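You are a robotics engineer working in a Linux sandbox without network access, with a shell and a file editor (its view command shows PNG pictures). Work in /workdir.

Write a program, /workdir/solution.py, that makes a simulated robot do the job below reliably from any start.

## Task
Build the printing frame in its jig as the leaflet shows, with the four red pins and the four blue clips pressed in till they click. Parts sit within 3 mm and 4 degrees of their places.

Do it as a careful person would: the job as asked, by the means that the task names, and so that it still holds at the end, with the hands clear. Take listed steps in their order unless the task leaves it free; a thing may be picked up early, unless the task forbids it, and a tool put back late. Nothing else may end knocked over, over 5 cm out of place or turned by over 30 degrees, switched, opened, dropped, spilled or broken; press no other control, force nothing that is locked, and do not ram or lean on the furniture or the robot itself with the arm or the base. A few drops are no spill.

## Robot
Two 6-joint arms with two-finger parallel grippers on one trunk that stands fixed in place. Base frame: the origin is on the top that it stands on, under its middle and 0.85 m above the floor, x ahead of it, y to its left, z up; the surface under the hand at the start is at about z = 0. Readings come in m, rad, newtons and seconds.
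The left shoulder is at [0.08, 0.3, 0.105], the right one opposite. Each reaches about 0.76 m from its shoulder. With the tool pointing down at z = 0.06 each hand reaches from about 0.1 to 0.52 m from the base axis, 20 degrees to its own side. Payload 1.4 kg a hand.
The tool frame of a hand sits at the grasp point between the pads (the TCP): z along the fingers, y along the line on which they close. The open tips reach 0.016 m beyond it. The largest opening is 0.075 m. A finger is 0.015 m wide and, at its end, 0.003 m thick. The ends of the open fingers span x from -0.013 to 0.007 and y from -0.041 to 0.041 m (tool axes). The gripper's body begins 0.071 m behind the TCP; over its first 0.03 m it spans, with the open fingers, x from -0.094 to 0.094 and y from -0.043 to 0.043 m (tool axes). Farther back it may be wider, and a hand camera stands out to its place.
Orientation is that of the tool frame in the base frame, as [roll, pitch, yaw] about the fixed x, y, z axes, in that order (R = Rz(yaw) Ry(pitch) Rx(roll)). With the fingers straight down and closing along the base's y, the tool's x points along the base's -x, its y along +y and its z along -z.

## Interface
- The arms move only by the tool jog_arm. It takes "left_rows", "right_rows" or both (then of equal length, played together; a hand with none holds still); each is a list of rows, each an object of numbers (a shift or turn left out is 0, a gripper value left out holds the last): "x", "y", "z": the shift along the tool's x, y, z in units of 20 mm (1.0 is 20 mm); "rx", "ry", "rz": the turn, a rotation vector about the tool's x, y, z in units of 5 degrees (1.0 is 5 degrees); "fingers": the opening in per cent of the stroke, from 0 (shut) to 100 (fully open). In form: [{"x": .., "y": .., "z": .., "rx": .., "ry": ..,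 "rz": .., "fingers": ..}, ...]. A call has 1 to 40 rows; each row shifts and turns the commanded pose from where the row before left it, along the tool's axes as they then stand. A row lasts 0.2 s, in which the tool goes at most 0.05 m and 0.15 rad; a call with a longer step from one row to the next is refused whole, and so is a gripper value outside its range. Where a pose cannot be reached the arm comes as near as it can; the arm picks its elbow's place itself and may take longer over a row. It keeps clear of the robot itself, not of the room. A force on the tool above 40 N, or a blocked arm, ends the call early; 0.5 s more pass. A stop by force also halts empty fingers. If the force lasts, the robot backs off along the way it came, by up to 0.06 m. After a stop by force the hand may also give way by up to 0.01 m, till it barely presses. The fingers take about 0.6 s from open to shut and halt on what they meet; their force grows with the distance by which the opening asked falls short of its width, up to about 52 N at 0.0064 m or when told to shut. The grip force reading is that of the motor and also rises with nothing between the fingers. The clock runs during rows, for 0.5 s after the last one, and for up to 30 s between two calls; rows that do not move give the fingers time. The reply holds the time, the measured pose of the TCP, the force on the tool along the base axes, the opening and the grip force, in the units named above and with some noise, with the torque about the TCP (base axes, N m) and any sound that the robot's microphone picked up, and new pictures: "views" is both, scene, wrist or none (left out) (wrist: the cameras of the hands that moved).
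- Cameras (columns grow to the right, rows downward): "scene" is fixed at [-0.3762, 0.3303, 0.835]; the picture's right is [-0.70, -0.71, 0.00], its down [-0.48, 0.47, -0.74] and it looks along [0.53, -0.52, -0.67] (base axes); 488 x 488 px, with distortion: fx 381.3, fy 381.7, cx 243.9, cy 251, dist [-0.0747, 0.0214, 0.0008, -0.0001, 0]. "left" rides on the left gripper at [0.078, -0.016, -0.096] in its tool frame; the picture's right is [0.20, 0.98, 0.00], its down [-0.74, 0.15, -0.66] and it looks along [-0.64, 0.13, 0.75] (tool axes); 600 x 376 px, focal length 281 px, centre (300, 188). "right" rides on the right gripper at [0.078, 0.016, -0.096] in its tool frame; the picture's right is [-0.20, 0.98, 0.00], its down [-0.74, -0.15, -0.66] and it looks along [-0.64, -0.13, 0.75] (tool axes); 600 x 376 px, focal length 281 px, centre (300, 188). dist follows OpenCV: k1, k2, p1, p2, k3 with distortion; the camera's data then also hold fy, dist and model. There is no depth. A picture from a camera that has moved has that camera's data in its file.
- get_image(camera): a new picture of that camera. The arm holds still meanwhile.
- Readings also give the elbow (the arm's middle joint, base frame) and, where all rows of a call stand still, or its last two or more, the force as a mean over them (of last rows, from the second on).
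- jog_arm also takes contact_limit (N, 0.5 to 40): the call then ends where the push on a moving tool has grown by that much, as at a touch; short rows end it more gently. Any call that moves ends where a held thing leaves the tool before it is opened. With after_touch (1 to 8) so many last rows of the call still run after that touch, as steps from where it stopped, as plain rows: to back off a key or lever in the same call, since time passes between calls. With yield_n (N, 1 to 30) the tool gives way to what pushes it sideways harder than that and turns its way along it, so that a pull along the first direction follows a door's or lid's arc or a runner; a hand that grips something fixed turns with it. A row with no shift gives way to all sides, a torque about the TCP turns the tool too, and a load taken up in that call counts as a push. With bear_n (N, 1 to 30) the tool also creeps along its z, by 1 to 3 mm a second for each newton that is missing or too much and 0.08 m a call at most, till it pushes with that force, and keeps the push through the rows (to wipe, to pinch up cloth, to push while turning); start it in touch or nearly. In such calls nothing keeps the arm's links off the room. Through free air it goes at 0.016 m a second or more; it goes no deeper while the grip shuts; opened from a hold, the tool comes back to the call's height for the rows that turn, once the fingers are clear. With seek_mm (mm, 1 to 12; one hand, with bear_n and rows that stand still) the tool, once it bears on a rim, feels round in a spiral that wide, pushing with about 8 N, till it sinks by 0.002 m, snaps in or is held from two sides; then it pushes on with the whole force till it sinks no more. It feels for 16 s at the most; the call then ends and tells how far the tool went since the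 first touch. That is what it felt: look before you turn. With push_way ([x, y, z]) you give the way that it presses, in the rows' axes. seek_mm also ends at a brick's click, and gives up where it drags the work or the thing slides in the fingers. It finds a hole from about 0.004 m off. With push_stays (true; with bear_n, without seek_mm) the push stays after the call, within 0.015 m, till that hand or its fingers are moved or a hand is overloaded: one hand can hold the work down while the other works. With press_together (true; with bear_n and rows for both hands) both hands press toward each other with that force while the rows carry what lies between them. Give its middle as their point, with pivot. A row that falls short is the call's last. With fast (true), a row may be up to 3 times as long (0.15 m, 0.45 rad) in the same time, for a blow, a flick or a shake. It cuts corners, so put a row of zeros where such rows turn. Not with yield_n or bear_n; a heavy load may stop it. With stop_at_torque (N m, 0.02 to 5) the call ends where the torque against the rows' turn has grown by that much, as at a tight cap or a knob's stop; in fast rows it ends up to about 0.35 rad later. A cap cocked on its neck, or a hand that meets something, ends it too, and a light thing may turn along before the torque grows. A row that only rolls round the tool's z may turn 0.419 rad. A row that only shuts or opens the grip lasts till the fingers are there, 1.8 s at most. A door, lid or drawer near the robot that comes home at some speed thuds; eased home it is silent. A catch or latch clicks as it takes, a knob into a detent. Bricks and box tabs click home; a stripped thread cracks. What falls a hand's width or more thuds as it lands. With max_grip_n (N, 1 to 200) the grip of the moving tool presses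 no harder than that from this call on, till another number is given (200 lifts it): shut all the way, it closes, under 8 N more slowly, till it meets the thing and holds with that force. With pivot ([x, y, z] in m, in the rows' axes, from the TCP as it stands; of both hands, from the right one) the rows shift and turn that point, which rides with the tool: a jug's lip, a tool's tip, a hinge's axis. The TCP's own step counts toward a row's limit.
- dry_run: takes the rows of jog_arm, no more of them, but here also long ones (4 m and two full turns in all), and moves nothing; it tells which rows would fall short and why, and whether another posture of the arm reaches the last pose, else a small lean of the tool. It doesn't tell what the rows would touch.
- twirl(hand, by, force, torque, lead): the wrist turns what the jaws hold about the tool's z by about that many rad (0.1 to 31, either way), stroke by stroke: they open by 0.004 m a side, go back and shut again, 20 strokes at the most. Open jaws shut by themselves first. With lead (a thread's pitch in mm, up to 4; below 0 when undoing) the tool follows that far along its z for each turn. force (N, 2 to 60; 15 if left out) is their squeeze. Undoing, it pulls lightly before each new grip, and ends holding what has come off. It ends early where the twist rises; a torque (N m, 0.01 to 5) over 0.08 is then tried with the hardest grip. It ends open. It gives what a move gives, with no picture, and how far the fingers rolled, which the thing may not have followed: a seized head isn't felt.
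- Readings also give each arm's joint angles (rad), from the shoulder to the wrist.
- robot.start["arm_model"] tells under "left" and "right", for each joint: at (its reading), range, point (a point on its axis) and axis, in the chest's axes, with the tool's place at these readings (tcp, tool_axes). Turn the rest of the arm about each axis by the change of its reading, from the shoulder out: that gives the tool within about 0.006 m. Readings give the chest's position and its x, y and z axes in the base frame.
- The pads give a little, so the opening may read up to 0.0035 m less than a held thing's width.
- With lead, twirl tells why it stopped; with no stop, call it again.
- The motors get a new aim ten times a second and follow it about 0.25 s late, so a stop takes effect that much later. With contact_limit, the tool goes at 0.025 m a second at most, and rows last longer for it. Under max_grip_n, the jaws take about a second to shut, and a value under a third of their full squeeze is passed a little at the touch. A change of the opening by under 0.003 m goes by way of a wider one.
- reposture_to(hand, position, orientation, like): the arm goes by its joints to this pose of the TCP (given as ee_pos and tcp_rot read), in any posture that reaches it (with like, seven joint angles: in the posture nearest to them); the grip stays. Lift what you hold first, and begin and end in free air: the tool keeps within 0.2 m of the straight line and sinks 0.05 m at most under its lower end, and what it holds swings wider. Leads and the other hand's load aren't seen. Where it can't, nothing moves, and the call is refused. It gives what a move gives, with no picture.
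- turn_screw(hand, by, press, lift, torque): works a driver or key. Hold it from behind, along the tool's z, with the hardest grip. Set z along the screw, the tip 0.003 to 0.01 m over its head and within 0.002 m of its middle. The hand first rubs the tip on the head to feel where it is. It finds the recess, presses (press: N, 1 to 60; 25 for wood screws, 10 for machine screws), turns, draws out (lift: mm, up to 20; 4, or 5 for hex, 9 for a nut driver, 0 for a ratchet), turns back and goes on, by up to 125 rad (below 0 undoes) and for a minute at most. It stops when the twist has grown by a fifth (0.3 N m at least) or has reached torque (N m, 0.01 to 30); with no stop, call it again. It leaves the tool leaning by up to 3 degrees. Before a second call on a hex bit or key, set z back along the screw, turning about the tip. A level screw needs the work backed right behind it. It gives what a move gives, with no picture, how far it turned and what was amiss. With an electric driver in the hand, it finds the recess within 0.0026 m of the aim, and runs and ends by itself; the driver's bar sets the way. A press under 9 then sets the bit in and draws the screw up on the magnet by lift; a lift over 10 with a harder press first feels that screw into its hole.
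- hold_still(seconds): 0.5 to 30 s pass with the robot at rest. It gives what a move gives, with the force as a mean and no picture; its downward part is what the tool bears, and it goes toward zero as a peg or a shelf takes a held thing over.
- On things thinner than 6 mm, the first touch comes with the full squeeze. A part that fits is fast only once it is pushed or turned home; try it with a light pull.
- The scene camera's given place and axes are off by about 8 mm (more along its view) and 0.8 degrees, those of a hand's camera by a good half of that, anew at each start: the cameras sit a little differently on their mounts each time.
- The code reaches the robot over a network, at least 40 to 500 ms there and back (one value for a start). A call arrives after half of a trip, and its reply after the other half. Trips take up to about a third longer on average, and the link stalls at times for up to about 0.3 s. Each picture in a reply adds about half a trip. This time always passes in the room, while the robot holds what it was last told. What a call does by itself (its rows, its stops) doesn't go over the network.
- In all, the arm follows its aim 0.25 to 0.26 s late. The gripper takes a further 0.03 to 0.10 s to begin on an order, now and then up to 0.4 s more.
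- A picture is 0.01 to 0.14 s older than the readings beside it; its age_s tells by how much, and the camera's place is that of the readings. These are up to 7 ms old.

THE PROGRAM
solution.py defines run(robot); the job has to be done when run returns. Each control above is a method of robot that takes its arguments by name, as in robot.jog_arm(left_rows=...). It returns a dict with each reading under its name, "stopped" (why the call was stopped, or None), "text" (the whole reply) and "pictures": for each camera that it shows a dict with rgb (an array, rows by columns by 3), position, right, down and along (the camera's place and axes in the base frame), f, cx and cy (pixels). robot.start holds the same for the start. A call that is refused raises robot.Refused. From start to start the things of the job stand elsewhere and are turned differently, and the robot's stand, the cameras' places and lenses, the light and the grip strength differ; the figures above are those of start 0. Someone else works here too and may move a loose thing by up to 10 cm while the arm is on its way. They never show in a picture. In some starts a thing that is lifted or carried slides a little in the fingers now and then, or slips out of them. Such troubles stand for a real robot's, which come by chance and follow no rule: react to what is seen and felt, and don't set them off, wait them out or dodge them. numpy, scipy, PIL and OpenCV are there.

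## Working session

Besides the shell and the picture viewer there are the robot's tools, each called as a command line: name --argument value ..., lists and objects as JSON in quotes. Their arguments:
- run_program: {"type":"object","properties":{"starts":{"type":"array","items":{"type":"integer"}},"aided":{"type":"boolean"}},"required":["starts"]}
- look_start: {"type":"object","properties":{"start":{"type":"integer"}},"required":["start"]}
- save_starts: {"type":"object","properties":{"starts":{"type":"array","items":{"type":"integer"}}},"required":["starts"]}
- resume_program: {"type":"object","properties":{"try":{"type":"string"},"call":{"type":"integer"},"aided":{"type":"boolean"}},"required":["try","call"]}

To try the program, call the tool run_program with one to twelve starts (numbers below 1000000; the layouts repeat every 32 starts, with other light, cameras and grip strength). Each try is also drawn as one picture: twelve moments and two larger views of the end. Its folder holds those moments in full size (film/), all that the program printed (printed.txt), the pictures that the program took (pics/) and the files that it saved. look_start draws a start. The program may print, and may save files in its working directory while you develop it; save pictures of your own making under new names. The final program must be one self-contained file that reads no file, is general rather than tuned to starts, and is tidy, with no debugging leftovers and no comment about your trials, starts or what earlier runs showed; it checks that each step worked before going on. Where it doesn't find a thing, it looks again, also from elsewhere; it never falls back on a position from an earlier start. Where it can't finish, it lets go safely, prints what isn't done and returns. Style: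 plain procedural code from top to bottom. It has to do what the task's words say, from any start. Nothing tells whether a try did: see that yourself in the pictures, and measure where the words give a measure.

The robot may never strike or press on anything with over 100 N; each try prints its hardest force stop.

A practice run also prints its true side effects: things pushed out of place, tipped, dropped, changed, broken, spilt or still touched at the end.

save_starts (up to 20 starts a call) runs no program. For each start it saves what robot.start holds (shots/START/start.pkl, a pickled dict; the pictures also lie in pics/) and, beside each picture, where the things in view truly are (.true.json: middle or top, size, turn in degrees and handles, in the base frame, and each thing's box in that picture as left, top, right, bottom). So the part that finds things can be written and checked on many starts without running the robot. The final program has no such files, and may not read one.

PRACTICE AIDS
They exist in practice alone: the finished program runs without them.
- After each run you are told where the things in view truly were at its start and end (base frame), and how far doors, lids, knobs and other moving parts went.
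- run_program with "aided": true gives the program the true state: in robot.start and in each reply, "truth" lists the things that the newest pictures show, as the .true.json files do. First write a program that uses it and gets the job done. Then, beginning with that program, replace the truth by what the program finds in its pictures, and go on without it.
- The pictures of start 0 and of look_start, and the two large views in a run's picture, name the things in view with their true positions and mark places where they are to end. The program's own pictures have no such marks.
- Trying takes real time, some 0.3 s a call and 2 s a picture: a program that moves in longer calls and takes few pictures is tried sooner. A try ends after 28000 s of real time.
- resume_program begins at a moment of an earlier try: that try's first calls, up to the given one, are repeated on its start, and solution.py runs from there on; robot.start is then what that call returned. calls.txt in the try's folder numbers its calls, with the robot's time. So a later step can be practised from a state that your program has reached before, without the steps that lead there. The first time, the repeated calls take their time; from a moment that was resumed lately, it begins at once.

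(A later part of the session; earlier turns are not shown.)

```bash
cd /workdir && cat src/32_search* src/35_looking* src/40_survey*
```

```text
# ---------------------------------------------------------------- searching by colour

CELL = 2.5 * MM


def likeness(view, colour):
    """How well each pixel has a colour, from 0 to 1."""
    hue, leeway, palest, deepest, strength = colour
    hsv = cv2.cvtColor(cv2.GaussianBlur(np.float32(view.rgb), (0, 0), 0.55), cv2.COLOR_RGB2HSV)
    off, saturation = np.abs((hsv[..., 0] - hue + 180) % 360 - 180), hsv[..., 1]
    return np.clip(np.min([2 - 1.5 * off / leeway, 0.5 + (saturation - palest) / 0.1,
                           0.5 + (deepest - saturation) / 0.1, saturation * hsv[..., 2] / strength], 0), 0, 1)


def unblocked(view):
    """1 where the picture is not taken up by the hand."""
    height, width = view.rgb.shape[:2]
    pixels = np.stack(np.meshgrid(np.arange(2, width, 5), np.arange(2, height, 5)), -1)
    rays = np.c_[(pixels.reshape(-1, 2) - view.centre) / view.focal, np.ones(pixels.size // 2)]
    blocked = hidden(view.camera[:3, 3], placed(view.camera, rays), view.tool, view.hand, 1.5 * MM)
    return cv2.resize(np.uint8(~blocked).reshape(pixels.shape[:2]), (width, height))


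def unexplained(view, parts):
    """0 where the picture shows one of these parts, else 1."""
    mask = np.ones(view.rgb.shape[:2], np.float32)
    for body in (placed(part.pose, body) for part in parts for body in part.shape.bodies):
        pixels, depth = project(view, body)
        if depth.min() > 0.03:
            cv2.fillConvexPoly(mask, cv2.convexHull(np.int32(pixels)), 0)
    return cv2.erode(mask, np.ones((5, 5)))


def from_above(views, colour, level, area, known=()):
    """A map of the area at this height: toward 1 where the views show the colour other than on known parts,
    -1 where they do not, 0 if unseen."""
    xs, ys = (np.arange(low, high, CELL) for low, high in area.T)
    points = np.stack(np.meshgrid(xs, ys, [level], indexing="ij"), -1)[:, :, 0]
    total, weights = np.zeros(points.shape[:2]), np.full(points.shape[:2], 0.02)
    for view in views:
        pixels, depth = project(view, points)
        steepness = (view.camera[2, 3] - level) / length(points - view.camera[:3, 3])
        weight = sample(view.unblocked, pixels) * in_picture(view, pixels, 1) * (depth > 0.03) * steepness ** 4
        total += weight * (2 * sample(likeness(view, colour) * unexplained(view, known), pixels) - 1)
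        weights += weight
    return np.float32(total / weights)


def patches_like(ground, area, size, fringe, count):
    """The places (score, x, y, yaw) where the map best shows a rectangle of this size with a bare fringe."""
    half = int((length(size) / 2 + fringe) / CELL) + 1
    offsets = np.stack(np.meshgrid(*[np.arange(-half, half + 1) * CELL] * 2, indexing="ij"), -1)
    yaws = np.linspace(0, np.pi, int(np.clip(3 * (size[0] - size[1]) / CELL / 2, 1, 48)), endpoint=False)
    best, turn = np.full(ground.shape, -1, np.float32), np.zeros(ground.shape)
    for yaw in yaws:
        outside = (np.abs(offsets @ flat_pose(0, 0, 0, yaw)[:2, :2]) - np.array(size) / 2).max(-1)
        inner, outer = outside < 0, (outside > CELL) & (outside < CELL + fringe)
        kernel = np.float32(inner / inner.sum() - outer / outer.sum()) / 2
        score = cv2.filter2D(ground, -1, kernel, borderType=cv2.BORDER_CONSTANT)
        best, turn = np.maximum(best, score), np.where(score > best, yaw, turn)
    found = []
    for _ in range(count):
        row, column = np.unravel_index(best.argmax(), best.shape)
        found.append((best[row, column], *(area[0] + CELL * np.array([row, column])), turn[row, column]))
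        along = 0.4 * (size[0] - size[1]) / CELL * np.array([np.sin(found[-1][3]), np.cos(found[-1][3])])
        ends = [tuple(np.rint((column, row) + side * along).astype(int).tolist()) for side in (1, -1)]
        cv2.line(best, *ends, -1, int(1.3 * size[1] / CELL))
    return found


def best_views(views, part, count):
    """The views of one arm that show most of a part, and largest."""
    points = placed(part.pose, 0.8 * part.shape.corners + 0.2 * part.shape.corners.mean(0))
    worth = []
    for view in views:
        pixels, depth = project(view, points)
        shown = sample(view.unblocked, pixels[None])[0] * in_picture(view, pixels, 3) * (depth > 0.03)
        steepness = view.camera[2, 3] / length(points - view.camera[:3, 3])
        worth.append((shown * steepness / length(points - view.camera[:3, 3])).mean())
    ranked = [views[k] for k in np.argsort(worth)[::-1] if worth[k] > max(0.3, 0.35 * max(worth))]
    return [view for view in ranked if view.side == ranked[0].side][:count]


def ways_to_lie(kind, x, y, yaw, ground):
    """Poses in which a part may lie round this point of the map, the likely ones first."""
    turns = {"long bar": [(0, 0), (0, np.pi)], "short bar": [(0, 0), (0, np.pi)],
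             "clip": [(0, 0), (25 * DEG, 0), (-25 * DEG, 0)],
             "pin": [(0, 0), (np.pi, 0)] + [(roll * DEG, k * np.pi / 4) for roll in (85, 50) for k in range(8)]}.get(kind, [(0, 0)])
    shape, poses = SHAPES[kind], []
    for roll, spin in turns:
        frame = flat_pose(0, 0, 0, yaw + spin) @ pose(turn=(roll, 0, 0))
        frame[:2, 3] = np.array([x, y]) - placed(frame, (0, 0, 27 * MM) if kind == "pin" else shape.middle)[:2]
        poses.append(raised(frame, ground - lowest(frame, shape.corners)))
    return poses


def overlap(one, other):
    """Whether two parts would take up the same room."""
    points = placed(inverse(other.pose) @ one.pose, 0.7 * one.shape.corners + 0.3 * one.shape.middle)
    points = np.vstack([points, (points + points[::-1]) / 2, (points + points.mean(0)) / 2])
    return any((points @ walls[:, :3].T + walls[:, 3]).max(1).min() < -2 * MM for walls in other.shape.solids)


def is_good(seen, quality=0.6, hits=15):
    return seen.quality > quality and seen.hits > hits


def tidied(kind, frame):
    """A roll that is too small to be measured is taken as none. A pin's x is taken level, as it is round."""
    if kind != "pin":
        roll, top = np.arcsin(frame[2, 1]), np.array([0, 0, SHAPES[kind].middle[2] * 1.6])
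        return frame @ pose(top, (-roll, 0, 0)) @ pose(-top) if abs(roll) < 4 * DEG and kind != "mesh" else frame
    axis, head = frame[:3, 2], placed(frame, (0, 0, 27 * MM))
    lean = pose(turn=(tilt_of(frame), 0, 0)) if tilt_of(frame) > 4 * DEG else np.eye(4)
    return pose(head, (0, 0, np.arctan2(axis[0], -axis[1]) * (tilt_of(frame) > 4 * DEG))) @ lean @ pose((0, 0, -27 * MM))


def best_fit(kind, views, guesses, doubt, reach, others, enough=0.85):
    """The best fit from several guesses. The two likeliest are fitted anew, a bar also shifted along itself or turned."""
    fits, changes = [], [(0, 0)]
    if "bar" in kind:
        changes += [(9, 0), (-9, 0), (0, 6), (0, -6), (20, 0), (-20, 0), (33, 0), (-33, 0)]
    for _ in range(2):
        for guess in guesses:
            fits.append(fit(SHAPES[kind], views, guess, doubt, reach, others))
            if fits[-1].quality > enough:
                return fits[-1]
        likely = [seen.pose for seen in sorted(fits, key=lambda seen: -seen.hits)[:2] if seen.hits > 6]
        guesses = [frame @ flat_pose(shift * MM, 0, 0, turn * DEG) for shift, turn in changes for frame in likely]
    return max(fits, key=lambda seen: seen.quality)


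def locate(kind, views, guesses, others):
    """The best fit to all the views, begun from each of the first few alone."""
    fits, doubt = [], KINDS[kind].doubt
    for view in views[:3]:
        fits.append(fit(SHAPES[kind], views, best_fit(kind, [view], guesses, doubt, 9, others).pose, doubt, 9, others))
        if fits[-1].quality > 0.8:
            break
    return max(fits, key=lambda seen: seen.quality, default=None)


def find_parts(job, views, kind, grounds):
    """New parts of a kind that the views show lying at about these heights, the surest first."""
    facts, others, spots, found = KINDS[kind], [job.jig, *job.parts], [], []
    support = widened(np.maximum(relief(others), BOARD), 4)
    same_colour = [part for part in job.parts if KINDS[part.kind].colour == facts.colour]
    for ground, level in itertools.product(grounds, facts.levels):
        colours = from_above(views, facts.colour, ground + level, WORK_AREA, same_colour)
        spots += [(*spot, ground) for spot in patches_like(colours, WORK_AREA, facts.patch, 6 * MM, 2 * facts.count + 4)]
    for score, x, y, yaw, ground in sorted(spots, reverse=True):
        alike = stock(job, kind) + [part for quality, part in found if quality > 0.8]
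        if score < 0.2 or job.arms[0].walls[cells(np.array([x, y]))] > 0.04 or any(
                length(middle(part)[:2] - (x, y)) < 15 * MM for part in alike):
            continue
        guesses = ways_to_lie(kind, x, y, yaw, ground)
        if clash(support, guesses[0], SHAPES[kind].skin) > -10 * MM:
            seen = locate(kind, best_views(views, new_part(kind, guesses[0]), 4), guesses, others)
            if seen and is_good(seen) and clash(support, seen.pose, SHAPES[kind].skin) > -7 * MM:
                found.append((seen.quality, new_part(kind, tidied(kind, seen.pose))))
    kept = []
    for _, part in sorted(found, key=lambda f: -f[0]):
        if not any(overlap(part, other) for other in kept + others):
            kept.append(part)
    return kept


def board_heights(views):
    """A map of the ground, which is raised where the green boards lie."""
    green = cv2.morphologyEx(np.uint8(from_above(views, GREEN, BOARD, WORK_AREA) > 0.2), cv2.MORPH_OPEN, np.ones((3, 3)))
    green = cv2.morphologyEx(green, cv2.MORPH_CLOSE, np.ones((19, 19)))
    return cv2.resize(np.float32(green * BOARD), MAP_X.shape[::-1], interpolation=cv2.INTER_NEAREST)
# ---------------------------------------------------------------- looking

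def camera_on(arm, errors):
    return nudged(arm.mount, errors[MOUNT])


def aim_view(arm, view):
    """Gives a view the poses that follow from the arm's calibration as it now stands."""
    view.tool = true_tool(arm, arm.errors, view.readings, view.way)
    view.camera = view.tool @ camera_on(arm, arm.errors)
    return view


def developed(view):
    """Marks where a view shows the hand, and smooths the picture and takes out its colour cast, as the hand is grey."""
    view.unblocked = unblocked(view)
    grey = np.median(view.rgb[cv2.erode(1 - view.unblocked, np.ones((41, 41))) > 0] + 3.0, axis=0)
    view.rgb = cv2.convertScaleAbs(cv2.GaussianBlur(view.rgb * np.clip(grey.mean() / grey, 0.85, 1.15), (0, 0), 0.6))
    return view


def look(arm):
    """The picture that came with the last move, or else a new one."""
    if arm.picture is None:
        send(arm, [], picture=True)
    picture, arm.picture = arm.picture, None
    hand = [walls_of(points) for points in finger_parts(arm.gap) + [box_corners(HAND_BODY[0])]]
    return developed(aim_view(arm, SimpleNamespace(
        rgb=picture["rgb"], focal=picture["f"], centre=np.array([picture["cx"], picture["cy"]]) - 0.5,
        slack=1.5, side=arm.side, readings=arm.readings, way=arm.way, hand=hand)))


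def viewpoints(arm, target, distances, above_centre=0.3):
    """Reachable tool poses that show the target above the fingers, their angles and the sight's slant."""
    slants = [(0, 0)] + [(slant * DEG, side) for slant in (15, 30, 45, 58) for side in np.arange(12) * np.pi / 6]
    grid = np.array([(*s, spin, d) for s in slants for spin in np.arange(18) * np.pi / 9 for d in distances])
    slant, side, spin, distance = grid.T
    sight = Rotation.from_euler("ZYZ", np.c_[side, np.pi - slant, spin])
    cameras = np.tile(np.eye(4), (len(grid), 1, 1))
    cameras[:, :3, :3] = (sight * Rotation.from_rotvec((-above_centre, 0, 0))).as_matrix()
    cameras[:, :3, 3] = target - sight.apply((0, 0, 1)) * distance[:, None]
    tools = cameras @ inverse(camera_on(arm, arm.errors))
    angles = angles_for(arm, tools)
    good = (joint_room(arm, angles) > 0.06) & (np.abs(angles[:, 4] - np.pi / 2) < 0.8) & (tools[:, 2, 2] < -0.4)
    good[good] = clash(np.maximum(widened(arm.walls, 25), CLEAR_HEIGHT), tools[good], bulk(arm)) < 0
    good &= body_room(arm, angles) > 25 * MM
    if not good.any():
        raise Stuck(f"the {arm.name} arm has no place to look from")
    return tools[good], angles[good], slant[good]


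def sight_worth(cameras, points):
    """How well each camera pose shows each point past the shut fingers: 1 from straight above and near."""
    rays = points - cameras[..., None, :3, 3]
    across, down, depth = np.moveaxis(rays @ cameras[..., :3, :3], -1, 0)
    across, down = np.abs(across) / np.maximum(depth, 0.01), down / np.maximum(depth, 0.01)
    shown = (across < 1) & (np.abs(down) < 0.6) & (across > 0.62 * down + 0.17)
    return shown * (rays[..., 2] / length(rays)) ** 2 * np.minimum(1, 0.3 / length(rays)) ** 2


def look_at(arm, target, distance, avoid=()):
    """Looks at a point from as steeply above as the arm can, and from elsewhere than the views to avoid."""
    tools, angles, slant = viewpoints(arm, target, distance * np.array([0.75, 1, 1.2, 1.5, 2]))
    eyes = (tools @ camera_on(arm, arm.errors))[:, :3, 3]
    cost = slant + 2 * np.abs(np.log(length(eyes - target) / distance)) + 0.1 * length(angles - angles_of(arm))
    for view in avoid:
        cost += 1.5 * np.exp(-(length(eyes - view.camera[:3, 3]) / (0.4 * distance)) ** 2)
    travel(arm, tools[cost.argmin()], opening=0 if arm.load is None else None, picture=True)
    return look(arm)


# ---------------------------------------------------------------- calibration on the jig

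def camera_slopes(arm, view):
    """How the view's camera moves, in its own axes, for one spread of each error."""
    def camera(errors):
        return true_tool(arm, errors, view.readings, view.way) @ camera_on(arm, errors)
    here = camera(arm.errors)
    return np.array([between(here, camera(arm.errors + step)) for step in np.diag(ERROR_SPREAD) * 0.01]).T / 0.01


def carried_over(frame):
    """Turns a small step in the axes of a pose's parent into the same step in the pose's axes."""
    back = frame[:3, :3].T
    return np.block([[back, back @ np.cross(frame[:3, 3], np.eye(3))], [np.zeros((3, 3)), back]])


def adjust(arm, sightings, jig, jig_doubt):
    """Fits the arm's errors, and the jig's place on the table, to all the arm's sightings of the jig."""
    noise = np.diag(np.array([0.3, 0.3, 0.3, 1.2, 1.2, 1.2]) ** 2) * 1e-6
    for _ in range(3):
        information = np.eye(33)
        pull = np.r_[(USUAL_ERRORS - arm.errors) / ERROR_SPREAD, 0, 0, 0]
        for view, seen, certainty in sightings:
            expected = inverse(aim_view(arm, view).camera) @ jig.pose
            carry = carried_over(expected)
            slope = np.c_[-carry @ camera_slopes(arm, view), np.eye(6)[:, [0, 1, 5]] * jig_doubt]
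            weight = np.linalg.inv(np.linalg.inv(certainty / 4 + np.eye(6)) + carry @ noise @ carry.T)
            misfit = between(expected, seen)
            if len(sightings) > 3:
                weight /= 1 + misfit @ weight @ misfit / 40
            information += slope.T @ weight @ slope
            pull += slope.T @ weight @ misfit
        step = np.linalg.solve(information, pull)
        arm.errors = arm.errors + step[:30] * ERROR_SPREAD
        jig.pose = nudged(jig.pose, np.eye(6)[:, [0, 1, 5]] @ (step[30:] * jig_doubt))


def plate_guesses(views, count):
    area = np.array([(0.02, -0.65), (0.62, 0.35)])
    found = patches_like(from_above(views, BROWN, PLATE * MM, area), area, (0.29, 0.23), 12 * MM, count)
    return [flat_pose(x, y, 0, yaw) for score, x, y, yaw in found if score > 0.2]


def sight_jig(view, guess):
    """The jig's pose in a view of an arm that may still be far off, or None."""
    doubt, best = np.array([0.015, 0.015, 0.015, 0.06, 0.06, 0.08]), None
    starts = [guess] + [nudged(g, (0, 0, 0, 0, 0, np.pi * (g[:3, 0] @ guess[:3, 0] < 0))) for g in plate_guesses([view], 1)]
    for start, reach in itertools.product(starts, (0, 12, 30)):
        rough = fit(SHAPES["plate"], [view], start, doubt, reach).pose if reach else start
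        seen = fit(SHAPES["jig"], [view], rough, doubt, 8)
        if best is None or seen.hits > best.hits:
            best = seen
        if best.quality > 0.8:
            break
    return best if best.quality > 0.6 and best.hits > 90 else None


def find_jig(job, arm):
    views = []
    for x, y in 2 * [(0.3, -0.17), (0.3, -0.3), (0.3, -0.05)]:
        views.append(look_at(arm, np.array([x, y, 0]), 0.33, views))
        for guess in plate_guesses(views, 2):
            seen = sight_jig(views[-1], guess)
            if seen:
                job.jig = job.work = new_part("jig", flat_pose(*seen.pose[:2, 3], 0, yaw_of(seen.pose)))
                return
    raise Stuck("the jig was not found")


def calibrate(job, arm, jig_doubt):
    """Looks at the jig from postures that differ as much as can be, and fits the arm's errors to what it sees."""
    sightings, postures = [], [angles_of(arm)]
    stops = np.array([body.mean(0) for body in SHAPES["jig"].bodies[:-1]])
    for _ in range(16):
        tools, angles, slant = viewpoints(arm, job.jig.pose[:3, 3], (0.24, 0.28, 0.32, 0.37), 0.25)
        shown = (sight_worth(tools @ camera_on(arm, arm.errors), placed(job.jig.pose, stops)) > 0).sum(1)
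        fresh = np.min([length((angles - posture) * (1, 1, 1, 2, 2, 0.7)) for posture in postures], 0)
        best = np.argmax(fresh - 0.4 * np.clip(9 - shown, 0, None) - 3 * np.clip(slant - 46 * DEG, 0, None))
        postures.append(angles[best])
        travel(arm, tools[best], opening=0, picture=True)
        view = look(arm)
        seen = sight_jig(view, job.jig.pose)
        if seen:
            sightings.append((view, inverse(view.camera) @ seen.pose, seen.information))
            adjust(arm, sightings, job.jig, jig_doubt)
        if len(sightings) == 8:
            return [aim_view(arm, view) for view, _, _ in sightings]
    raise Stuck(f"the {arm.name} arm could not be calibrated on the jig")
# ---------------------------------------------------------------- finding the parts

SPOTS = np.array([(x, y, 0.02) for x in np.arange(0.04, 0.7, 0.03) for y in np.arange(-0.82, 0.4, 0.03)
                  if 0.1 < np.hypot(x - FOOT[0], abs(y) - FOOT[1]) < 0.66])
GROUNDS = np.array([4, 18, 38]) * MM
NEARNESS = np.exp(-(length(SPOTS[:, None] - SPOTS) / 0.06) ** 2) / 12


def stock(job, kind):
    return [part for part in job.parts if part.kind == kind]


def loose(job, kind):
    return [part for part in stock(job, kind) if not part.seat]


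def lacking(job, kind):
    return KINDS[kind].count - len(stock(job, kind))


def nearer_arm(job, point):
    return job.arms[int(point[1] > 0)]


def look_down_on(job, point, distance, avoid=()):
    arm = nearer_arm(job, point)
    make_way(job, arm)
    return look_at(arm, point, distance, avoid)


def look_over(job, wants, arm=None):
    """Takes the picture that shows most of the spots that are still wanted, and lowers their wants."""
    focus, wanted = (NEARNESS @ wants).argmax(), wants.copy()
    wants *= 1 - 3 * NEARNESS[focus]
    arm = arm or nearer_arm(job, SPOTS[focus])
    foot = foot_of(arm)
    target = foot + (SPOTS[focus] - foot) * max(1, 0.22 / length(SPOTS[focus] - foot))
    tools, angles, _ = viewpoints(arm, target, (0.22, 0.28, 0.34, 0.42))
    worth = sight_worth(tools @ camera_on(arm, arm.errors), SPOTS)
    best = np.argmax(worth @ wanted * (1 - 0.04 * length(angles - angles_of(arm))))
    np.minimum(wants, wanted * (1 - 0.8 * worth[best]), out=wants)
    make_way(job, arm)
    travel(arm, tools[best], opening=0, picture=True)
    return look(arm)


def open_spots(job):
    return 1.0 * (job.arms[0].walls[cells(SPOTS)] < 0)


def survey(job):
    """Calibrates each arm, has it look over its side of the table, and notes the parts and the boards."""
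    right, left = job.arms
    park(left)
    find_jig(job, right)
    right.walls = left.walls = walls_round(job.jig.pose[:2, 3], job.arms)
    views = []
    for arm in job.arms:
        make_way(job, arm)
        views += calibrate(job, arm, np.array([0.05, 0.05, 0.2]) * (arm is right))
        right.walls = left.walls = walls_round(job.jig.pose[:2, 3], job.arms)
        wants = open_spots(job) * ((SPOTS[:, 1] > 0) == (arm is left))
        wants *= np.prod([1 - 0.6 * sight_worth(view.camera, SPOTS) for view in views], 0)
        while (NEARNESS @ wants).max() > 0.2:
            with contextlib.suppress(Stuck):
                views.append(look_over(job, wants, arm))
    job.ground = board_heights(views)
    for kind in KINDS:
        job.parts += find_parts(job, views, kind, GROUNDS[:1])[:lacking(job, kind)]
    search(job, KINDS)


def confirm(job, view, hint):
    """Takes up a part that one picture seems to show, if another from elsewhere bears it out."""
    pair = [view, look_down_on(job, middle(hint), 0.14 + hint.shape.size, [view])]
    job.parts += [part for part in find_parts(job, pair, hint.kind, GROUNDS)
                  if length(middle(part) - middle(hint)) < 0.05][:min(1, lacking(job, hint.kind))]


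def search(job, kinds):
    """Looks for the missing parts of these kinds: first where one was last known, then all over the table."""
    wants = open_spots(job)
    if job.last_loss is not None:
        wants *= 1 + 8 * np.exp(-(length(SPOTS[:, :2] - job.last_loss) / 0.14) ** 2)
    while any(lacking(job, kind) for kind in kinds) and (NEARNESS @ wants).max() > 0.08:
        with contextlib.suppress(Stuck):
            view = look_over(job, wants)
            for kind in (kind for kind in kinds if lacking(job, kind)):
                for hint in find_parts(job, [view], kind, GROUNDS)[:lacking(job, kind)]:
                    confirm(job, view, hint)
    job.last_loss = None
```

```bash
cd /workdir && cat src/50_plans*
```

```text
# ---------------------------------------------------------------- choosing grasps and goals

HOVER, LET_GO_GAP, EMPTY_GAP, DETOUR = 45 * MM, 8 * MM, 4 * MM, 6.0


def pinch(point, spin, tilt, depth):
    """The tool's pose in a part's frame when the pads close on a point with the tips that far beyond it."""
    pad_middle = np.array([2.35 - depth / 3, 0, TIP / MM - depth]) * MM
    return flat_pose(*np.multiply(point, MM), spin * DEG) @ pose(turn=(0, np.pi + tilt * DEG, 0)) @ pose(-pad_middle)


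def span(shape, tool):
    """How far the fingers have to be open, in mm, to have a part between them."""
    x, y, z = placed(inverse(tool), np.vstack([shape.corners, shape.rims[:, 0]])).T / MM
    far, near, _ = finger_cut(z)
    return 2 * np.abs(y[(z < TIP / MM) & (x > far - 1) & (x < near + 1) & (np.abs(y) < 60)]).max(initial=0)


def grasp_table(kind, pinches, depths, tilts, skews=(0,)):
    """All grasps that follow from (point, spin, width, cost), less deep or less open at a further cost.

    A skewed grasp comes down across the part, which the closing fingers then turn into the pose that is held.
    """
    rows = []
    for (point, spin, width, cost), tilt, skew, depth in itertools.product(pinches, tilts, skews, depths):
        tool, held = pinch(point, spin + skew, tilt, depth), pinch(point, spin, tilt, depth)
        needed = max(width, span(SHAPES[kind], tool)) if skew else width
        cost += abs(skew) / 15 + 0.8 * (depth < max(depths))
        rows += [(tool, held, width * MM, min((needed + extra) * MM, STROKE), cost + 0.6 * (extra < 16))
                 for extra in (16, 8) if needed + extra < STROKE / MM + 2]
    return SimpleNamespace(**dict(zip(("pose", "held", "width", "opening", "cost"), map(np.array, zip(*rows)))))


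def either_way(*angles):
    return sorted({sign * angle for angle in angles for sign in (1, -1)}, key=abs)


def bar_pinches(places, best):
    return [((x * side, 0, 12), spin, 30, abs(x - best) / 20) for x in places for spin, side in ((0, -1), (180, 1))]


def clip_pinches(places):
    return ([((x, 0, 5), spin, 22, abs(x) / 18) for x in places for spin in (0, 180)]
            + [((0, 0, 5), spin, 60, 1.5) for spin in (90, 270)])


# For each kind: the usual grasps, and those for a part that none of these can take.
TILTS, STEEP_TILTS = either_way(0, 10, 20, 28, 35), either_way(0, 15, 28, 35, 41, 49, 57)
MESH_PINCHES = [((x, 0, 10), spin, 12, 0) for x in (96.6, -96.6) for spin in (90, -90)]
PIN_PINCHES = [((0, 0, 27.5), spin, 18, 0) for spin in range(0, 360, 30)]
GRASPS = {kind: [grasp_table(kind, *recipe) for recipe in recipes] for kind, recipes in {
    "long bar": [(bar_pinches(either_way(0, 22, 45), 0), (6, 2), TILTS),
                 (bar_pinches(either_way(0, 30, 60), 0), (6, 2), STEEP_TILTS, either_way(0, 12, 25))],
    "short bar": [(bar_pinches((44, 20, 0, -25), 44), (6, 2), TILTS),
                  (bar_pinches(either_way(0, 30, 60), 0), (6, 2), STEEP_TILTS, either_way(0, 12, 25))],
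    "mesh": [(MESH_PINCHES, (4, 2), TILTS), (MESH_PINCHES, (4, 2), STEEP_TILTS, either_way(0, 12))],
    "clip": [(clip_pinches([0]), (3, 1), TILTS),
             (clip_pinches(either_way(0, 18)), (3, 1), STEEP_TILTS, either_way(0, 10, 22, 34, 45, 55))],
    "pin": [(PIN_PINCHES, (4.5, 2.5), TILTS + either_way(*range(40, 155, 5))),
            (PIN_PINCHES[3::6], (4.5, 2.5), either_way(*range(0, 181, 10)), either_way(10, 20, 30))]}.items()}
SAME_TURNED = {"long bar": 1, "short bar": 1, "mesh": 2, "clip": 2, "pin": 18}


def way_in(steps, aim, held, released, catch=0):
    """The steps (x, y, z, roll, pitch, yaw) from its goal through which a part goes in, how well it has to be lined up,
    how far off and how high it may be before and after it is let go, and how far above its seat it rests until pressed."""
    return SimpleNamespace(steps=[pose(np.multiply(step[:3], MM), np.multiply(step[3:] or (0, 0, 0), DEG)) for step in steps],
                           aim=aim * MM, held=np.multiply(held, MM), released=np.multiply(released, MM), catch=catch * MM)


# A short bar dips one end between the long bars, slides up to that one, and then lowers the other end.
# The mesh does the same with a corner of the end by which it is held, and rises a little as it slides, so as not to rub.
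WAYS_IN = {"long bar": way_in([(0, 0, 13), (0, 0, -3)], 1.2, (2.8, 5), (2.8, 5)),
           "short bar": way_in([(3, -2, 17, 0, -3.5, 0), (3, -2, 9, 0, -3.5, 0), (-2.5, -2, 9, 0, -3.5, 0),
                                (-2.5, -2, 3), (0, 0, 2), (0, 0, -1.5)], 1.2, (2.5, 5), (2.5, 5)),
           "pin": way_in([(0, 0, 17.5), (0, 0, -3)], 0.7, (4, 3.5), (4, 6), catch=8.5),
           "mesh": way_in([(-2.5, -2.5, 16, -3.5, 2, 0), (-2.5, -2.5, 6.2, -3.5, 2, 0), (5.5, 5.5, 9.4, -3.5, 2, -0.3),
                           (4, 4, 1, 0, 0, -0.3)], 1.5, (4, 12), (2.8, 2.2)),
           "clip": way_in([(0, 0, 11), (0, 0, -2)], 0.6, (2.2, 4.5), (2.2, 4.5), catch=2)}


def backed_off(tools, distance):
    """Tool poses moved as nearly straight up as the plane of the pads allows."""
    result, way = tools.copy(), (0, 0, 1) - tools[..., :3, 1] * tools[..., 2:3, 1]
    result[..., :3, 3] += distance * way / (length(way)[..., None] + 1e-9)
    return result


def room_round(job, part):
    """Maps of what the hand must not touch when it handles this part, and of what it had better keep off."""
    solid = np.maximum(relief([job.jig] + [other for other in job.parts if other is not part]), job.arms[0].walls)
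    ground = np.maximum(solid, job.ground)
    return SimpleNamespace(hard=widened(solid, 1), soft=widened(ground, 3) + 1.5 * MM, ground=ground)


def pose_costs(arm, tools, gaps, room, leeway=0.0):
    """How awkward each tool pose is: endless where the arm cannot get there or the hand would hit something,
    and higher near the poses in which something has gone wrong."""
    shape, gaps = tools.shape[:-2], np.broadcast_to(gaps, tools.shape[:-2]).ravel()
    tools = tools.reshape(-1, 4, 4)
    angles, above = angles_for(arm, tools), angles_for(arm, backed_off(tools, HOVER))
    margin = np.minimum(joint_room(arm, angles), joint_room(arm, above) + 0.03)
    tilt = np.arccos(np.clip(-tools[:, 2, 2], -1, 1))
    slant = np.arccos(tools[:, 2, :3] @ arm.mount[:3, 3] / length(arm.mount[:3, 3]))
    costs, possible = np.full(len(tools), np.inf), np.flatnonzero((margin > 0.05) & (tilt < 62 * DEG))
    for some in (possible[first:first + 1000] for first in range(0, len(possible), 1000)):
        skin, clearance = hand_skin(gaps[some]), body_room(arm, angles[some])
        free = (clash(room.hard, tools[some], skin) < leeway) & (clearance > -12 * MM - 3 * leeway)
        some, skin, crowding = some[free], skin[free], np.clip(1 - clearance[free] / (20 * MM), 0, None)
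        costs[some] = (0.3 * np.clip(clash(room.soft, tools[some], skin) / MM, 0, 10) + 0.06 / margin[some]
                       + 3 * tilt[some] ** 2 + 5 * np.clip(slant[some] - 0.7, 0, None) ** 2 + 0.1 * angles[some, 5] ** 2
                       + 5 * crowding ** 2)
    for setback in arm.setbacks:
        costs += 3 * np.exp(-(((tools - setback)[:, :3] / (0.4, 0.4, 0.4, 0.08)) ** 2).sum((1, 2)))
    return costs.reshape(shape)


def plan_costs(arm, grasps, starts, goals, room):
    """For each start pose and each grasp: the cost of picking the part up so and taking it to the best goal."""
    costs = pose_costs(arm, starts[:, None] @ grasps.pose, grasps.opening, room) + grasps.cost
    usable = np.isfinite(costs).any(0)
    ends = np.array([goal.pose for goal in goals])[:, None] @ grasps.held[usable]
    placing = pose_costs(arm, ends, grasps.width[usable] + LET_GO_GAP, room)
    costs[:, usable] += np.min([row * (1.5 if goal.seat else 0.5) + goal.cost for row, goal in zip(placing, goals)], 0)
    return costs


def seat_goals(seat):
    """The poses in which a part may be let go in a seat."""
    turns = np.arange(SAME_TURNED[seat.kind]) * 2 * np.pi / SAME_TURNED[seat.kind]
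    offsets = [seat.offset @ flat_pose(0, 0, WAYS_IN[seat.kind].catch, turn) for turn in turns]
    return [SimpleNamespace(pose=seat.base.pose @ offset, seat=seat, offset=offset, cost=0.0) for offset in offsets]


def resting_places(job, part, room, count=12):
    """Poses in which the part could lie free and flat near the jig: where it is now, and elsewhere well spread."""
    low, high = -widened(-room.ground, 24), widened(room.ground, 24)
    taken = widened(relief([other for other in job.parts if other is not part]), 24) > 0
    near = (MAP_X > 0.1) & (MAP_X < job.jig.pose[0, 3] + 0.2) & (np.abs(MAP_Y - job.jig.pose[1, 3]) < 0.42)
    flat = ((high - low < MM) & (high < (PLATE + 1) * MM) & near & ~taken)[::15, ::15]
    places = np.column_stack([values[::15, ::15][flat] for values in (MAP_X, MAP_Y, high)])
    lying = pose(turn=(np.pi / 2 * (part.kind == "pin"), 0, 0)) @ pose(-part.shape.middle)
    lying = raised(lying, -lowest(lying, part.shape.corners))
    frames = np.array([pose(place) for place in places]).reshape(-1, 1, 4, 4) @ [
        flat_pose(0, 0, 0, turn * DEG) @ lying for turn in range(0, 360, 15)]
    free = clash(widened(room.ground, 5), frames, part.shape.skin[::3]) < 0.5 * MM
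    chosen, worth = [], free.mean(1) * (1 - length(places - middle(part)))
    for _ in range(min(count, len(places))):
        chosen.append(worth.argmax())
        worth = np.minimum(worth, 6 * length(places - places[chosen[-1]]))
    return frames[chosen][free[chosen]]


def station_goals(job, part, seat, room):
    """Places to put a part down on the way, from which another grasp or the other arm gets it into its seat.
    A pin that stands on its head is let go leaning, so that it tips onto its side; a clip may be let go on one end."""
    rests, goals = resting_places(job, part, room), []
    if not len(rests):
        return goals
    onward = np.min([plan_costs(arm, GRASPS[part.kind][0], rests, seat_goals(seat), room).min(1) for arm in job.arms], 0)
    leans = [(0, 0), (0, 12), (0, -12)] if part.kind == "clip" else [(18 * (part.pose[2, 2] < -0.5), 0)]
    for roll, pitch in leans:
        leaning = rests @ pose(turn=(roll * DEG, pitch * DEG, 0))
        leaning[:, 2, 3] += lowest(rests, part.shape.corners) - lowest(leaning, part.shape.corners)
        goals += [SimpleNamespace(pose=rest, seat=None, cost=DETOUR + min(cost, 30) + abs(pitch) / 4)
                  for rest, cost in zip(leaning, onward)]
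    return goals


def best_grasp(arms, part, grasps, goals, room):
    """The cost, arm and grasp that are best for taking a part to one of the goals."""
    costs = np.array([plan_costs(arm, grasps, part.pose[None], goals, room)[0] for arm in arms])
    costs += [0.3 * length(np.nan_to_num(angles_for(arm, part.pose @ grasps.pose) - angles_of(arm))) for arm in arms]
    which, number = np.unravel_index(costs.argmin(), costs.shape)
    return costs.min(), arms[which], SimpleNamespace(**{key: values[number] for key, values in vars(grasps).items()})


def choose_part(job, parts, seats):
    """The loose part that suits the first seat best, given that the others are needed for the other seats."""
    if not parts:
        raise Stuck(f"no loose {seats[0].kind} was found")
    rooms = [room_round(job, part) for part in parts]
    costs = np.array([[best_grasp(job.arms, part, GRASPS[part.kind][0], seat_goals(seat), room)[0]
                       for part, room in zip(parts, rooms)] for seat in seats[:len(parts)]])
    costs = np.minimum(costs, 25)
    costs[0] += [4 * part.failures - 50 * near_seat(part, seats[0]) for part in parts]
    return parts[linear_sum_assignment(costs)[1][0]]


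def plan(job, part, seat, arms):
    """The arm, grasp and goals for taking a part into a seat, by way of a station if that is better."""
    room, goals = room_round(job, part), seat_goals(seat)
    usual, unusual = GRASPS[part.kind]
    cost, arm, grasp = best_grasp(arms, part, usual, goals, room)
    if cost > DETOUR + 4:
        goals += station_goals(job, part, seat, room)
        cost, arm, grasp = best_grasp(arms, part, usual, goals, room)
    if cost > 3 * DETOUR:
        cost, arm, grasp = min((cost, arm, grasp), best_grasp(arms, part, unusual, goals, room), key=lambda best: best[0])
    if not np.isfinite(cost):
        raise Stuck(f"no way to grasp the {part.kind} was found")
    return SimpleNamespace(arm=arm, grasp=grasp, goals=goals, room=room, cost=cost)


def best_goal(job, arm, seat, course):
    """The best goal for the part as it really sits in the fingers."""
    def costs(goals):
        tools = np.array([goal.pose for goal in goals]) @ inverse(arm.grip)
        placing = pose_costs(arm, tools, arm.gap + LET_GO_GAP, course.room, 2.5 * MM)
        placing += 0.02 * length(np.nan_to_num(angles_for(arm, tools) - angles_of(arm)))
        return [cost * (1.5 if goal.seat else 0.5) + goal.cost for cost, goal in zip(placing, goals)]
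    goals = course.goals
    if min(costs(goals)) > course.cost + DETOUR:
        goals = seat_goals(seat) + station_goals(job, arm.load, seat, course.room)
    if not np.isfinite(min(costs(goals))):
        raise Stuck(f"the {arm.load.kind} cannot be set down as it is held")
    return goals[np.argmin(costs(goals))]


# ---------------------------------------------------------------- the seats

def new_seat(kind, base, offset):
    """A place for a part: a pose in the frame of the jig or of the bar that takes it."""
    return SimpleNamespace(kind=kind, base=base, offset=offset)


def seat_pose(seat):
    return seat.base.pose @ seat.offset


def near_seat(part, seat):
    return length(middle(part) - placed(seat_pose(seat), part.shape.middle)) < 25 * MM


def pinned_frame(job):
    """The frame as one body, where its bars were last seen. Its parts take their poses from it."""
    in_jig, bars = inverse(job.jig.pose), [stock(job, kind) for kind in ("short bar", "long bar")]
    x, y = (np.mean([(in_jig @ bar.pose)[k, 3] for bar in bars[k]]) for k in (0, 1))
    yaw = np.mean([np.arctan(np.tan(yaw_of(in_jig @ bar.pose))) for bar in bars[1]])
    frame = new_part("frame", job.jig.pose @ flat_pose(x, y, 0, yaw))
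    for part in (part for kind in IN_FRAME for part in stock(job, kind)):
        part.pose = min((frame.pose @ place for place in PLACES[part.kind]), key=lambda p: length((p - part.pose)[:3, 3]))
    return frame


def seats_for(job, kind):
    """The seats for a kind of part as the frame now stands, in the order in which they are filled."""
    if kind == "long bar":
        seats = [new_seat(kind, job.jig, place) for place in PLACES[kind]]
    elif kind == "short bar":
        holes = np.vstack([placed(inverse(job.jig.pose) @ bar.pose, [(x * MM, 0, 0) for x in (-115, 115)])
                           for bar in stock(job, "long bar")])
        seats = []
        for side in (1, -1):
            first, last = sorted(holes[holes[:, 0] * side > 0], key=lambda hole: hole[1] * side)
            frame = flat_pose(*(first + last)[:2] / 2, PLATE * MM, np.arctan2(*(last - first)[1::-1]))
            seats.append(new_seat(kind, job.jig, frame))
    elif kind == "pin":
        seats = [new_seat(kind, bar, pose((x * MM, 0, 2 * MM))) for bar in stock(job, "short bar") for x in (-85, 85)]
    else:
        job.work = pinned_frame(job)
        seats = [new_seat(kind, job.work, place) for place in PLACES[kind]]
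    return sorted(seats, key=lambda seat: seat_pose(seat)[1, 3] - 0.3 * seat_pose(seat)[0, 3])
```

```bash
cd /workdir && cat src/60_handling* src/80_run*
```

```text
# ---------------------------------------------------------------- measuring at close range

def others_than(job, part):
    return [other for other in [job.jig, *job.parts]
            if other is not part and not (part.kind == "frame" and other.kind in IN_FRAME)]


def refit(job, views, part, guess, doubt, reaches=(7, 16, 35), enough=0.8):
    """Fits a part near where it is thought to be, casting wider if need be."""
    fits = []
    for reach in reaches:
        fits.append(best_fit(part.kind, views, [guess], doubt * max(1, reach / 10), reach, others_than(job, part), enough - 0.1))
        if fits[-1].quality > enough:
            break
    return max(fits, key=lambda seen: seen.quality)


def anchor(job, view):
    """Corrects a view's poses by where it shows the work, and returns what takes them back to the arm's."""
    seen = refit(job, [view], job.work, job.work.pose, np.array([1.5, 1.5, 1.5, 5, 5, 5]) * 1e-3, (6, 12), 0.7)
    if not is_good(seen, 0.45, 40):
        return np.eye(4)
    drift = seen.pose @ inverse(job.work.pose)
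    view.tool, view.camera, view.slack = inverse(drift) @ view.tool, inverse(drift) @ view.camera, 0.2
    return drift


def measure_grip(job, arm, view):
    """Notes how the load sits in the fingers. It lies flat between the pads, but may slide or swing along them."""
    if arm.gap < EMPTY_GAP:
        raise Stuck(f"the {arm.load.kind} has slipped out of the fingers")
    slip = between(np.eye(4), arm.grip @ inverse(arm.planned_grip)) * (1, 0, 1, 0, 1, 0)
    guess = nudged(np.eye(4), slip) @ arm.planned_grip
    doubt = carried_over(guess) * (2.5 * MM, 1 * MM, 2.5 * MM, 0.005 if "bar" in arm.load.kind else 0.03, 0.08, 0.02)
    seen = refit(job, [view], arm.load, view.tool @ guess, doubt, (3, 7, 16, 35), 0.58)
    if is_good(seen, 0.42, 7):
        arm.grip = inverse(view.tool) @ seen.pose
    arm.load.pose = view.tool @ arm.grip


def lose(job, part):
    """Gives up a part's pose, so that it will be searched for."""
    job.parts[:] = [other for other in job.parts if other is not part]
    job.last_loss = middle(part)[:2]


def sits(kind, place, frame, leeway, depth):
    """Whether a part with this pose has gone into its place, to within so much sideways and upward."""
    corners = SHAPES[kind].corners if kind != "pin" else np.array([(0, 0, 2), (0, 0, 27)]) * MM
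    turns = np.arange(SAME_TURNED[kind]) * 2 * np.pi / SAME_TURNED[kind]
    shifts = min((placed(inverse(place) @ frame @ flat_pose(0, 0, 0, turn), corners) - corners for turn in turns),
                 key=lambda shifts: length(shifts).max())
    sunk = 6 * MM + WAYS_IN[kind].catch
    return np.abs(shifts[:, :2]).max() < leeway and -sunk < shifts[:, 2].min() <= shifts[:, 2].max() < depth


# ---------------------------------------------------------------- picking up

def pick(job, part, seat):
    """Looks at a part from just above, grasps it, lifts it and measures it in the fingers."""
    course = plan(job, part, seat, job.arms)
    arm = course.arm
    make_way(job, arm)
    for _ in range(3):
        travel(arm, backed_off(part.pose @ course.grasp.pose, HOVER), opening=course.grasp.opening, picture=True)
        seen = refit(job, [look(arm)], part, part.pose, np.r_[3 * MM, 3 * MM, 2 * MM, 0.6 * KINDS[part.kind].doubt[3:]])
        if not is_good(seen):
            lose(job, part)
            raise Stuck(f"the {part.kind} is no longer where it was")
        part.pose = tidied(part.kind, seen.pose)
        course = plan(job, part, seat, [arm])
        tool = part.pose @ course.grasp.pose
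        if miss(arm, backed_off(tool, HOVER)) < 12 * MM:
            break
    else:
        travel(arm, backed_off(tool, HOVER))
    higher, above = backed_off(tool, 32 * MM), backed_off(tool, 18 * MM)
    arrive(arm, above, lines(arm, [higher, above], 12 * MM), 4 * MM, opening=course.grasp.opening)
    arrive(arm, tool, lines(arm, [tool], 5 * MM), 5 * MM, free=False)
    send(arm, [], opening=0)
    if abs(arm.gap - course.grasp.width) > 5 * MM:
        raise Stuck(f"the fingers missed the {part.kind}")
    arm.load, arm.picked_at, arm.planned_grip = part, tool_of(arm), inverse(course.grasp.held)
    arm.grip, part.seat = inverse(tool_of(arm)) @ tool @ arm.planned_grip, None
    drive(arm, lines(arm, [backed_off(tool, 35 * MM)], 6 * MM), picture=True)
    measure_grip(job, arm, look(arm))
    return course


# ---------------------------------------------------------------- putting down

def sight_goal(job, arm, goal):
    """Measures the load and its seat in one picture, and returns the goal's pose as this arm has it."""
    view = look(arm)
    measure_grip(job, arm, view)
    drift = anchor(job, view)
    arm.load.pose, base = view.tool @ arm.grip, goal.seat.base
    sight = (view.camera - goal.pose)[:3, 3]
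    if base is not job.work and sight[2] > 0.55 * length(sight):
        seen = refit(job, [view], base, base.pose, np.array([1.2, 1.2, 0.3, 3, 2, 8]) * 1e-3, (4, 8), 0.7)
        if is_good(seen, 0.5) and length(between(base.pose, seen.pose)[:3]) < 5 * MM:
            return drift @ seen.pose @ goal.offset
    return drift @ base.pose @ goal.offset


def line_up(job, arm, goal, step):
    """Brings the load to this step from its goal, with a look from close by. Returns the goal's pose."""
    for _ in range(4):
        place = sight_goal(job, arm, goal)
        tool = place @ step @ inverse(arm.grip)
        if miss(arm, tool) < 3 * MM:
            break
        drive(arm, lines(arm, [tool], 6 * MM), picture=True)
    settle(arm, tool, WAYS_IN[arm.load.kind].aim, 8)
    return place


def let_go(arm, shove=0.0):
    """Opens the fingers a little, shoves along the tool's y with one of them, and lifts them clear, with a picture."""
    tool = tool_of(arm)
    if arm.load:
        arm.load.pose, arm.load = tool @ arm.grip, None
    send(arm, [], opening=arm.gap + LET_GO_GAP + 3 * MM)
    if shove:
        drive(arm, lines(arm, [tool @ pose((0, shove, 0)), tool], 2.5 * MM), free=False)
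    drive(arm, lines(arm, [backed_off(tool_of(arm), HOVER)], 8 * MM), picture=True)


def put_down(job, arm, goal):
    """Takes the load to a free place and lowers it there."""
    travel(arm, raised(goal.pose, 15 * MM) @ inverse(arm.grip), picture=True)
    measure_grip(job, arm, look(arm))
    drive(arm, lines(arm, [raised(goal.pose, -1 * MM) @ inverse(arm.grip)], 4 * MM), free=False)


def put_in(job, arm, goal):
    """Takes the load to its seat and lowers it until it is seen to have gone in.
    Each further try allows for the last one's miss, and aims a little elsewhere."""
    kind, allowance = arm.load.kind, np.zeros(2)
    half_turn = flat_pose(0, 0, 0, np.pi * (kind == "mesh" and inverse(arm.grip)[0, 3] < 0))
    steps = half_turn @ WAYS_IN[kind].steps @ half_turn
    travel(arm, raised(goal.pose @ steps[0], 14 * MM) @ inverse(arm.grip), picture=True)
    for attempt in range(8):
        aside = flat_pose(*allowance + 0.2 * MM * attempt * np.array([np.cos(2.4 * attempt), np.sin(2.4 * attempt)]), 0)
        place = line_up(job, arm, goal, aside @ steps[0])
        with contextlib.suppress(Stuck):
            drive(arm, lines(arm, place @ aside @ steps[1:] @ inverse(arm.grip), 2.5 * MM), free=False, picture=kind != "pin")
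        if kind == "pin":
            bear_down(job, arm, [8])
        place = sight_goal(job, arm, goal)
        held = tool_of(arm) @ arm.grip
        if sits(kind, place, held, *WAYS_IN[kind].held):
            return
        allowance = np.clip(allowance - 0.4 * between(place, held)[:2], -1.5 * MM, 1.5 * MM)
        lift = (place @ steps[0])[2, 3] + 6 * MM - lowest(held, SHAPES[kind].corners)
        drive(arm, lines(arm, [raised(tool_of(arm), max(lift, 6 * MM))], 4 * MM), picture=True)
    raise Stuck(f"the {kind} does not go into its place")


def check_seat(job, views, part, seat):
    """Measures a part that has been let go, and notes whether it sits in its seat."""
    for view in views:
        anchor(job, view)
    seen = refit(job, views, part, part.pose, np.array([2, 2, 3, 30, 30, 20]) * 1e-3)
    part.seat, place = None, seat_pose(seat)
    if is_good(seen, 0.5):
        part.pose = seen.pose
        way = WAYS_IN[part.kind]
        if sits(part.kind, raised(place, way.catch), part.pose, *way.released):
            part.seat, part.home = seat, not way.catch
    if part.seat and seat.base is job.jig:
        seen = refit(job, views, part, levelled(part.pose, place[2, 3]), np.array([2, 2, 0.2, 1, 1, 20]) * 1e-3, (4,))
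        part.pose = levelled(seen.pose, place[2, 3])


def inspect(job, part, seat):
    """Looks at a part from several sides to tell whether it sits in its seat."""
    views = []
    for _ in range(3):
        views.append(look_down_on(job, middle(part), 0.13 + part.shape.size, views))
    check_seat(job, views, part, seat)


# ---------------------------------------------------------------- pressing

HELD_FORCES, FORCES = (10, 16, 20, 24), (12, 18, 22, 26, 30, 34, 38)
PRESSES = np.array([flat_pose(0, 0, 0, spin * DEG) @ pose(turn=(0, np.pi + tilt * DEG, 0))
                    @ pose((np.clip(tilt / 2, -5, 5) * MM - 2.35 * MM, 0, -TIP - 0.5 * MM))
                    for spin in range(0, 360, 15) for tilt in (0, 6, -6, 12, -12, 20, -20, 28, -28)])


def bearing(arm, angles):
    """How far the aim has to lie beyond these angles for each newton that the fingertips press down."""
    frames = links(arm, angles)
    return -jacobian(frames, placed(frames[-1], (2.35 * MM, 0, TIP)))[2] / STIFFNESS


def top_of(part):
    return pose(placed(part.pose, (0, 0, part.shape.corners[:, 2].max())))


def plan_press(job, part):
    """The arm, and the tool's pose from the part's top, that suit pressing best."""
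    room, options = room_round(job, part), []
    for arm in job.arms:
        tools = top_of(part) @ PRESSES
        for cost, angles, press_pose in zip(pose_costs(arm, tools, 0.0, room), angles_for(arm, tools), PRESSES):
            if np.isfinite(cost) and joint_room(arm, angles + (push := 30 * bearing(arm, angles))) > 0.03:
                cost += (length(push[3:]) / 0.12) ** 2 + 1.5 * arm.parked + 0.15 * length(angles - angles_of(arm))
                options.append((cost, arm, press_pose))
    if not options:
        raise Stuck(f"no way to press the {part.kind} was found")
    return min(options, key=lambda option: option[0])[1:]


def heard(job, sound):
    return sum(arm.sounds.count(sound) for arm in job.arms)


def has_clicked(job):
    return heard(job, "snap") > job.clicks


def bear_down(job, arm, forces):
    """Pushes down with each force in turn until there is a click, and eases off."""
    touching, per_newton = arm.aim, bearing(arm, angles_of(arm))
    with contextlib.suppress(Stuck):
        for force in forces:
            if not has_clicked(job):
                send(arm, list(np.linspace(arm.aim, touching + force * per_newton, 3)[1:]), rest=2)
        send(arm, list(np.linspace(arm.aim, touching + 3 * per_newton, 5)[1:]))


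def press(job, part, seat):
    """Presses a part with the shut fingertips. If it stays high without a click, it has to be put in anew."""
    arm, press_pose = plan_press(job, part)
    make_way(job, arm)
    travel(arm, raised(top_of(part) @ press_pose, 16 * MM), opening=0, picture=True)
    tool = anchor(job, look(arm)) @ top_of(part) @ press_pose
    settle(arm, raised(tool, 6 * MM), 1.2 * MM, 4)
    drive(arm, lines(arm, [raised(tool, -1 * MM)], 3 * MM), free=False)
    bear_down(job, arm, FORCES)
    drive(arm, lines(arm, [raised(tool, HOVER)], 6 * MM), free=False, picture=not has_clicked(job))
    if not has_clicked(job):
        check_seat(job, [look(arm)], part, seat)
        if middle(part)[2] - placed(seat_pose(seat), part.shape.middle)[2] > 5 * MM:
            part.seat = None
        raise Stuck(f"the {part.kind} did not click")
# ---------------------------------------------------------------- the job

def new_job(robot):
    """work is what the next part goes into, clicks counts those of the parts that are known to be home."""
    job = SimpleNamespace(arms=[new_arm(robot, name) for name in ("right", "left")], jig=None, work=None, parts=[],
                          ground=None, last_loss=None, clicks=0)
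    for arm in job.arms:
        arm.walls = walls_round((0.25, -0.3), job.arms)
    return job


def free_hands(job):
    """After a mishap: puts back what a hand still holds, and lifts the hands clear."""
    for arm in job.arms:
        if arm.load:
            send(arm, [], opening=0)
        if arm.load and arm.gap < EMPTY_GAP:
            arm.load.pose = tool_of(arm) @ arm.grip
            lose(job, arm.load)
            arm.load = None
        if arm.load:
            travel(arm, backed_off(arm.picked_at, 30 * MM))
            drive(arm, lines(arm, [raised(arm.picked_at, 0.5 * MM)], 5 * MM), free=False)
            let_go(arm)
        elif not arm.parked and lowest(tool_of(arm), bulk(arm)) < 50 * MM:
            let_go(arm)


def move_part(job, part, seat):
    """Takes a loose part into its seat, or else to a place from which that can be done."""
    course = pick(job, part, seat)
    arm = course.arm
    goal = best_goal(job, arm, seat, course)
    (put_in if goal.seat else put_down)(job, arm, goal)
    upright = tool_of(arm)[2, 2] < -np.cos(23 * DEG) and abs(course.grasp.held[0, 3]) < 8 * MM
    if goal.seat and WAYS_IN[part.kind].catch and upright:
        bear_down(job, arm, HELD_FORCES)
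    if goal.seat and part.kind == "mesh":
        let_go(arm, -10 * MM * np.sign(arm.grip[1, 3]))
        return
    let_go(arm)
    if goal.seat and not has_clicked(job):
        check_seat(job, [look(arm)], part, seat)


def fill_seat(job, seats):
    """Gets a part home in the first of these seats, trying anew after mishaps."""
    seat, part, mishap, vain_searches = seats[0], None, None, 0
    for _ in range(16):
        if vain_searches == 2:
            break
        try:
            free_hands(job)
            if part and near_seat(part, seat) and has_clicked(job):
                part.pose, part.seat, part.home, job.clicks = seat_pose(seat), seat, True, heard(job, "snap")
            if not any(part is other for other in job.parts):
                if job.last_loss is not None or not loose(job, seat.kind):
                    search(job, [seat.kind])
                    vain_searches += not loose(job, seat.kind)
                part = choose_part(job, loose(job, seat.kind), seats)
            if near_seat(part, seat) and not part.seat:
                inspect(job, part, seat)
                part.failures += not part.seat
            if part.home:
                return
            if part.seat:
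                press(job, part, seat)
            else:
                move_part(job, part, seat)
        except (Stuck, job.arms[0].robot.Refused) as trouble:
            mishap = trouble
            for arm in job.arms:
                arm.setbacks.append(tool_of(arm))
            if part:
                part.failures += 1
                if not (part.seat or near_seat(part, seat)):
                    if part.failures % 3 == 0:
                        lose(job, part)
                    part = None
    raise Stuck(mishap or f"the {seat.kind} does not stay in its place")


def press_again(job):
    """If a pin or clip was heard to pop out, presses them in turn until as many have clicked anew."""
    pressed = [(part, part.seat) for part in stock(job, "clip") + stock(job, "pin")]
    for part, seat in 2 * pressed:
        job.clicks = heard(job, "snap")
        if job.clicks - heard(job, "pop") < len(pressed):
            with contextlib.suppress(Stuck):
                press(job, part, seat)
    if heard(job, "snap") - heard(job, "pop") < len(pressed):
        raise Stuck("a pin or clip has come undone")


def run(robot):
    job = new_job(robot)
    try:
        survey(job)
        for kind in PLACES:
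            seats = seats_for(job, kind)
            for first in range(len(seats)):
                fill_seat(job, seats[first:])
        press_again(job)
    except (Stuck, robot.Refused) as trouble:
        print("Gave up:", trouble)
    finish(job)


def finish(job):
    """Lets go, takes the hands clear, and tells what is left undone."""
    for step, subject in [(free_hands, job)] + [(park, arm) for arm in job.arms]:
        try:
            step(subject)
        except (Stuck, job.arms[0].robot.Refused) as trouble:
            print("The hands may not be clear:", trouble)
    undone = {kind: KINDS[kind].count - sum(part.home for part in stock(job, kind)) for kind in PLACES}
    print("Not fitted: " + ", ".join(f"{count} x {kind}" for kind, count in undone.items() if count)
          if any(undone.values()) else "The frame is built.")
```

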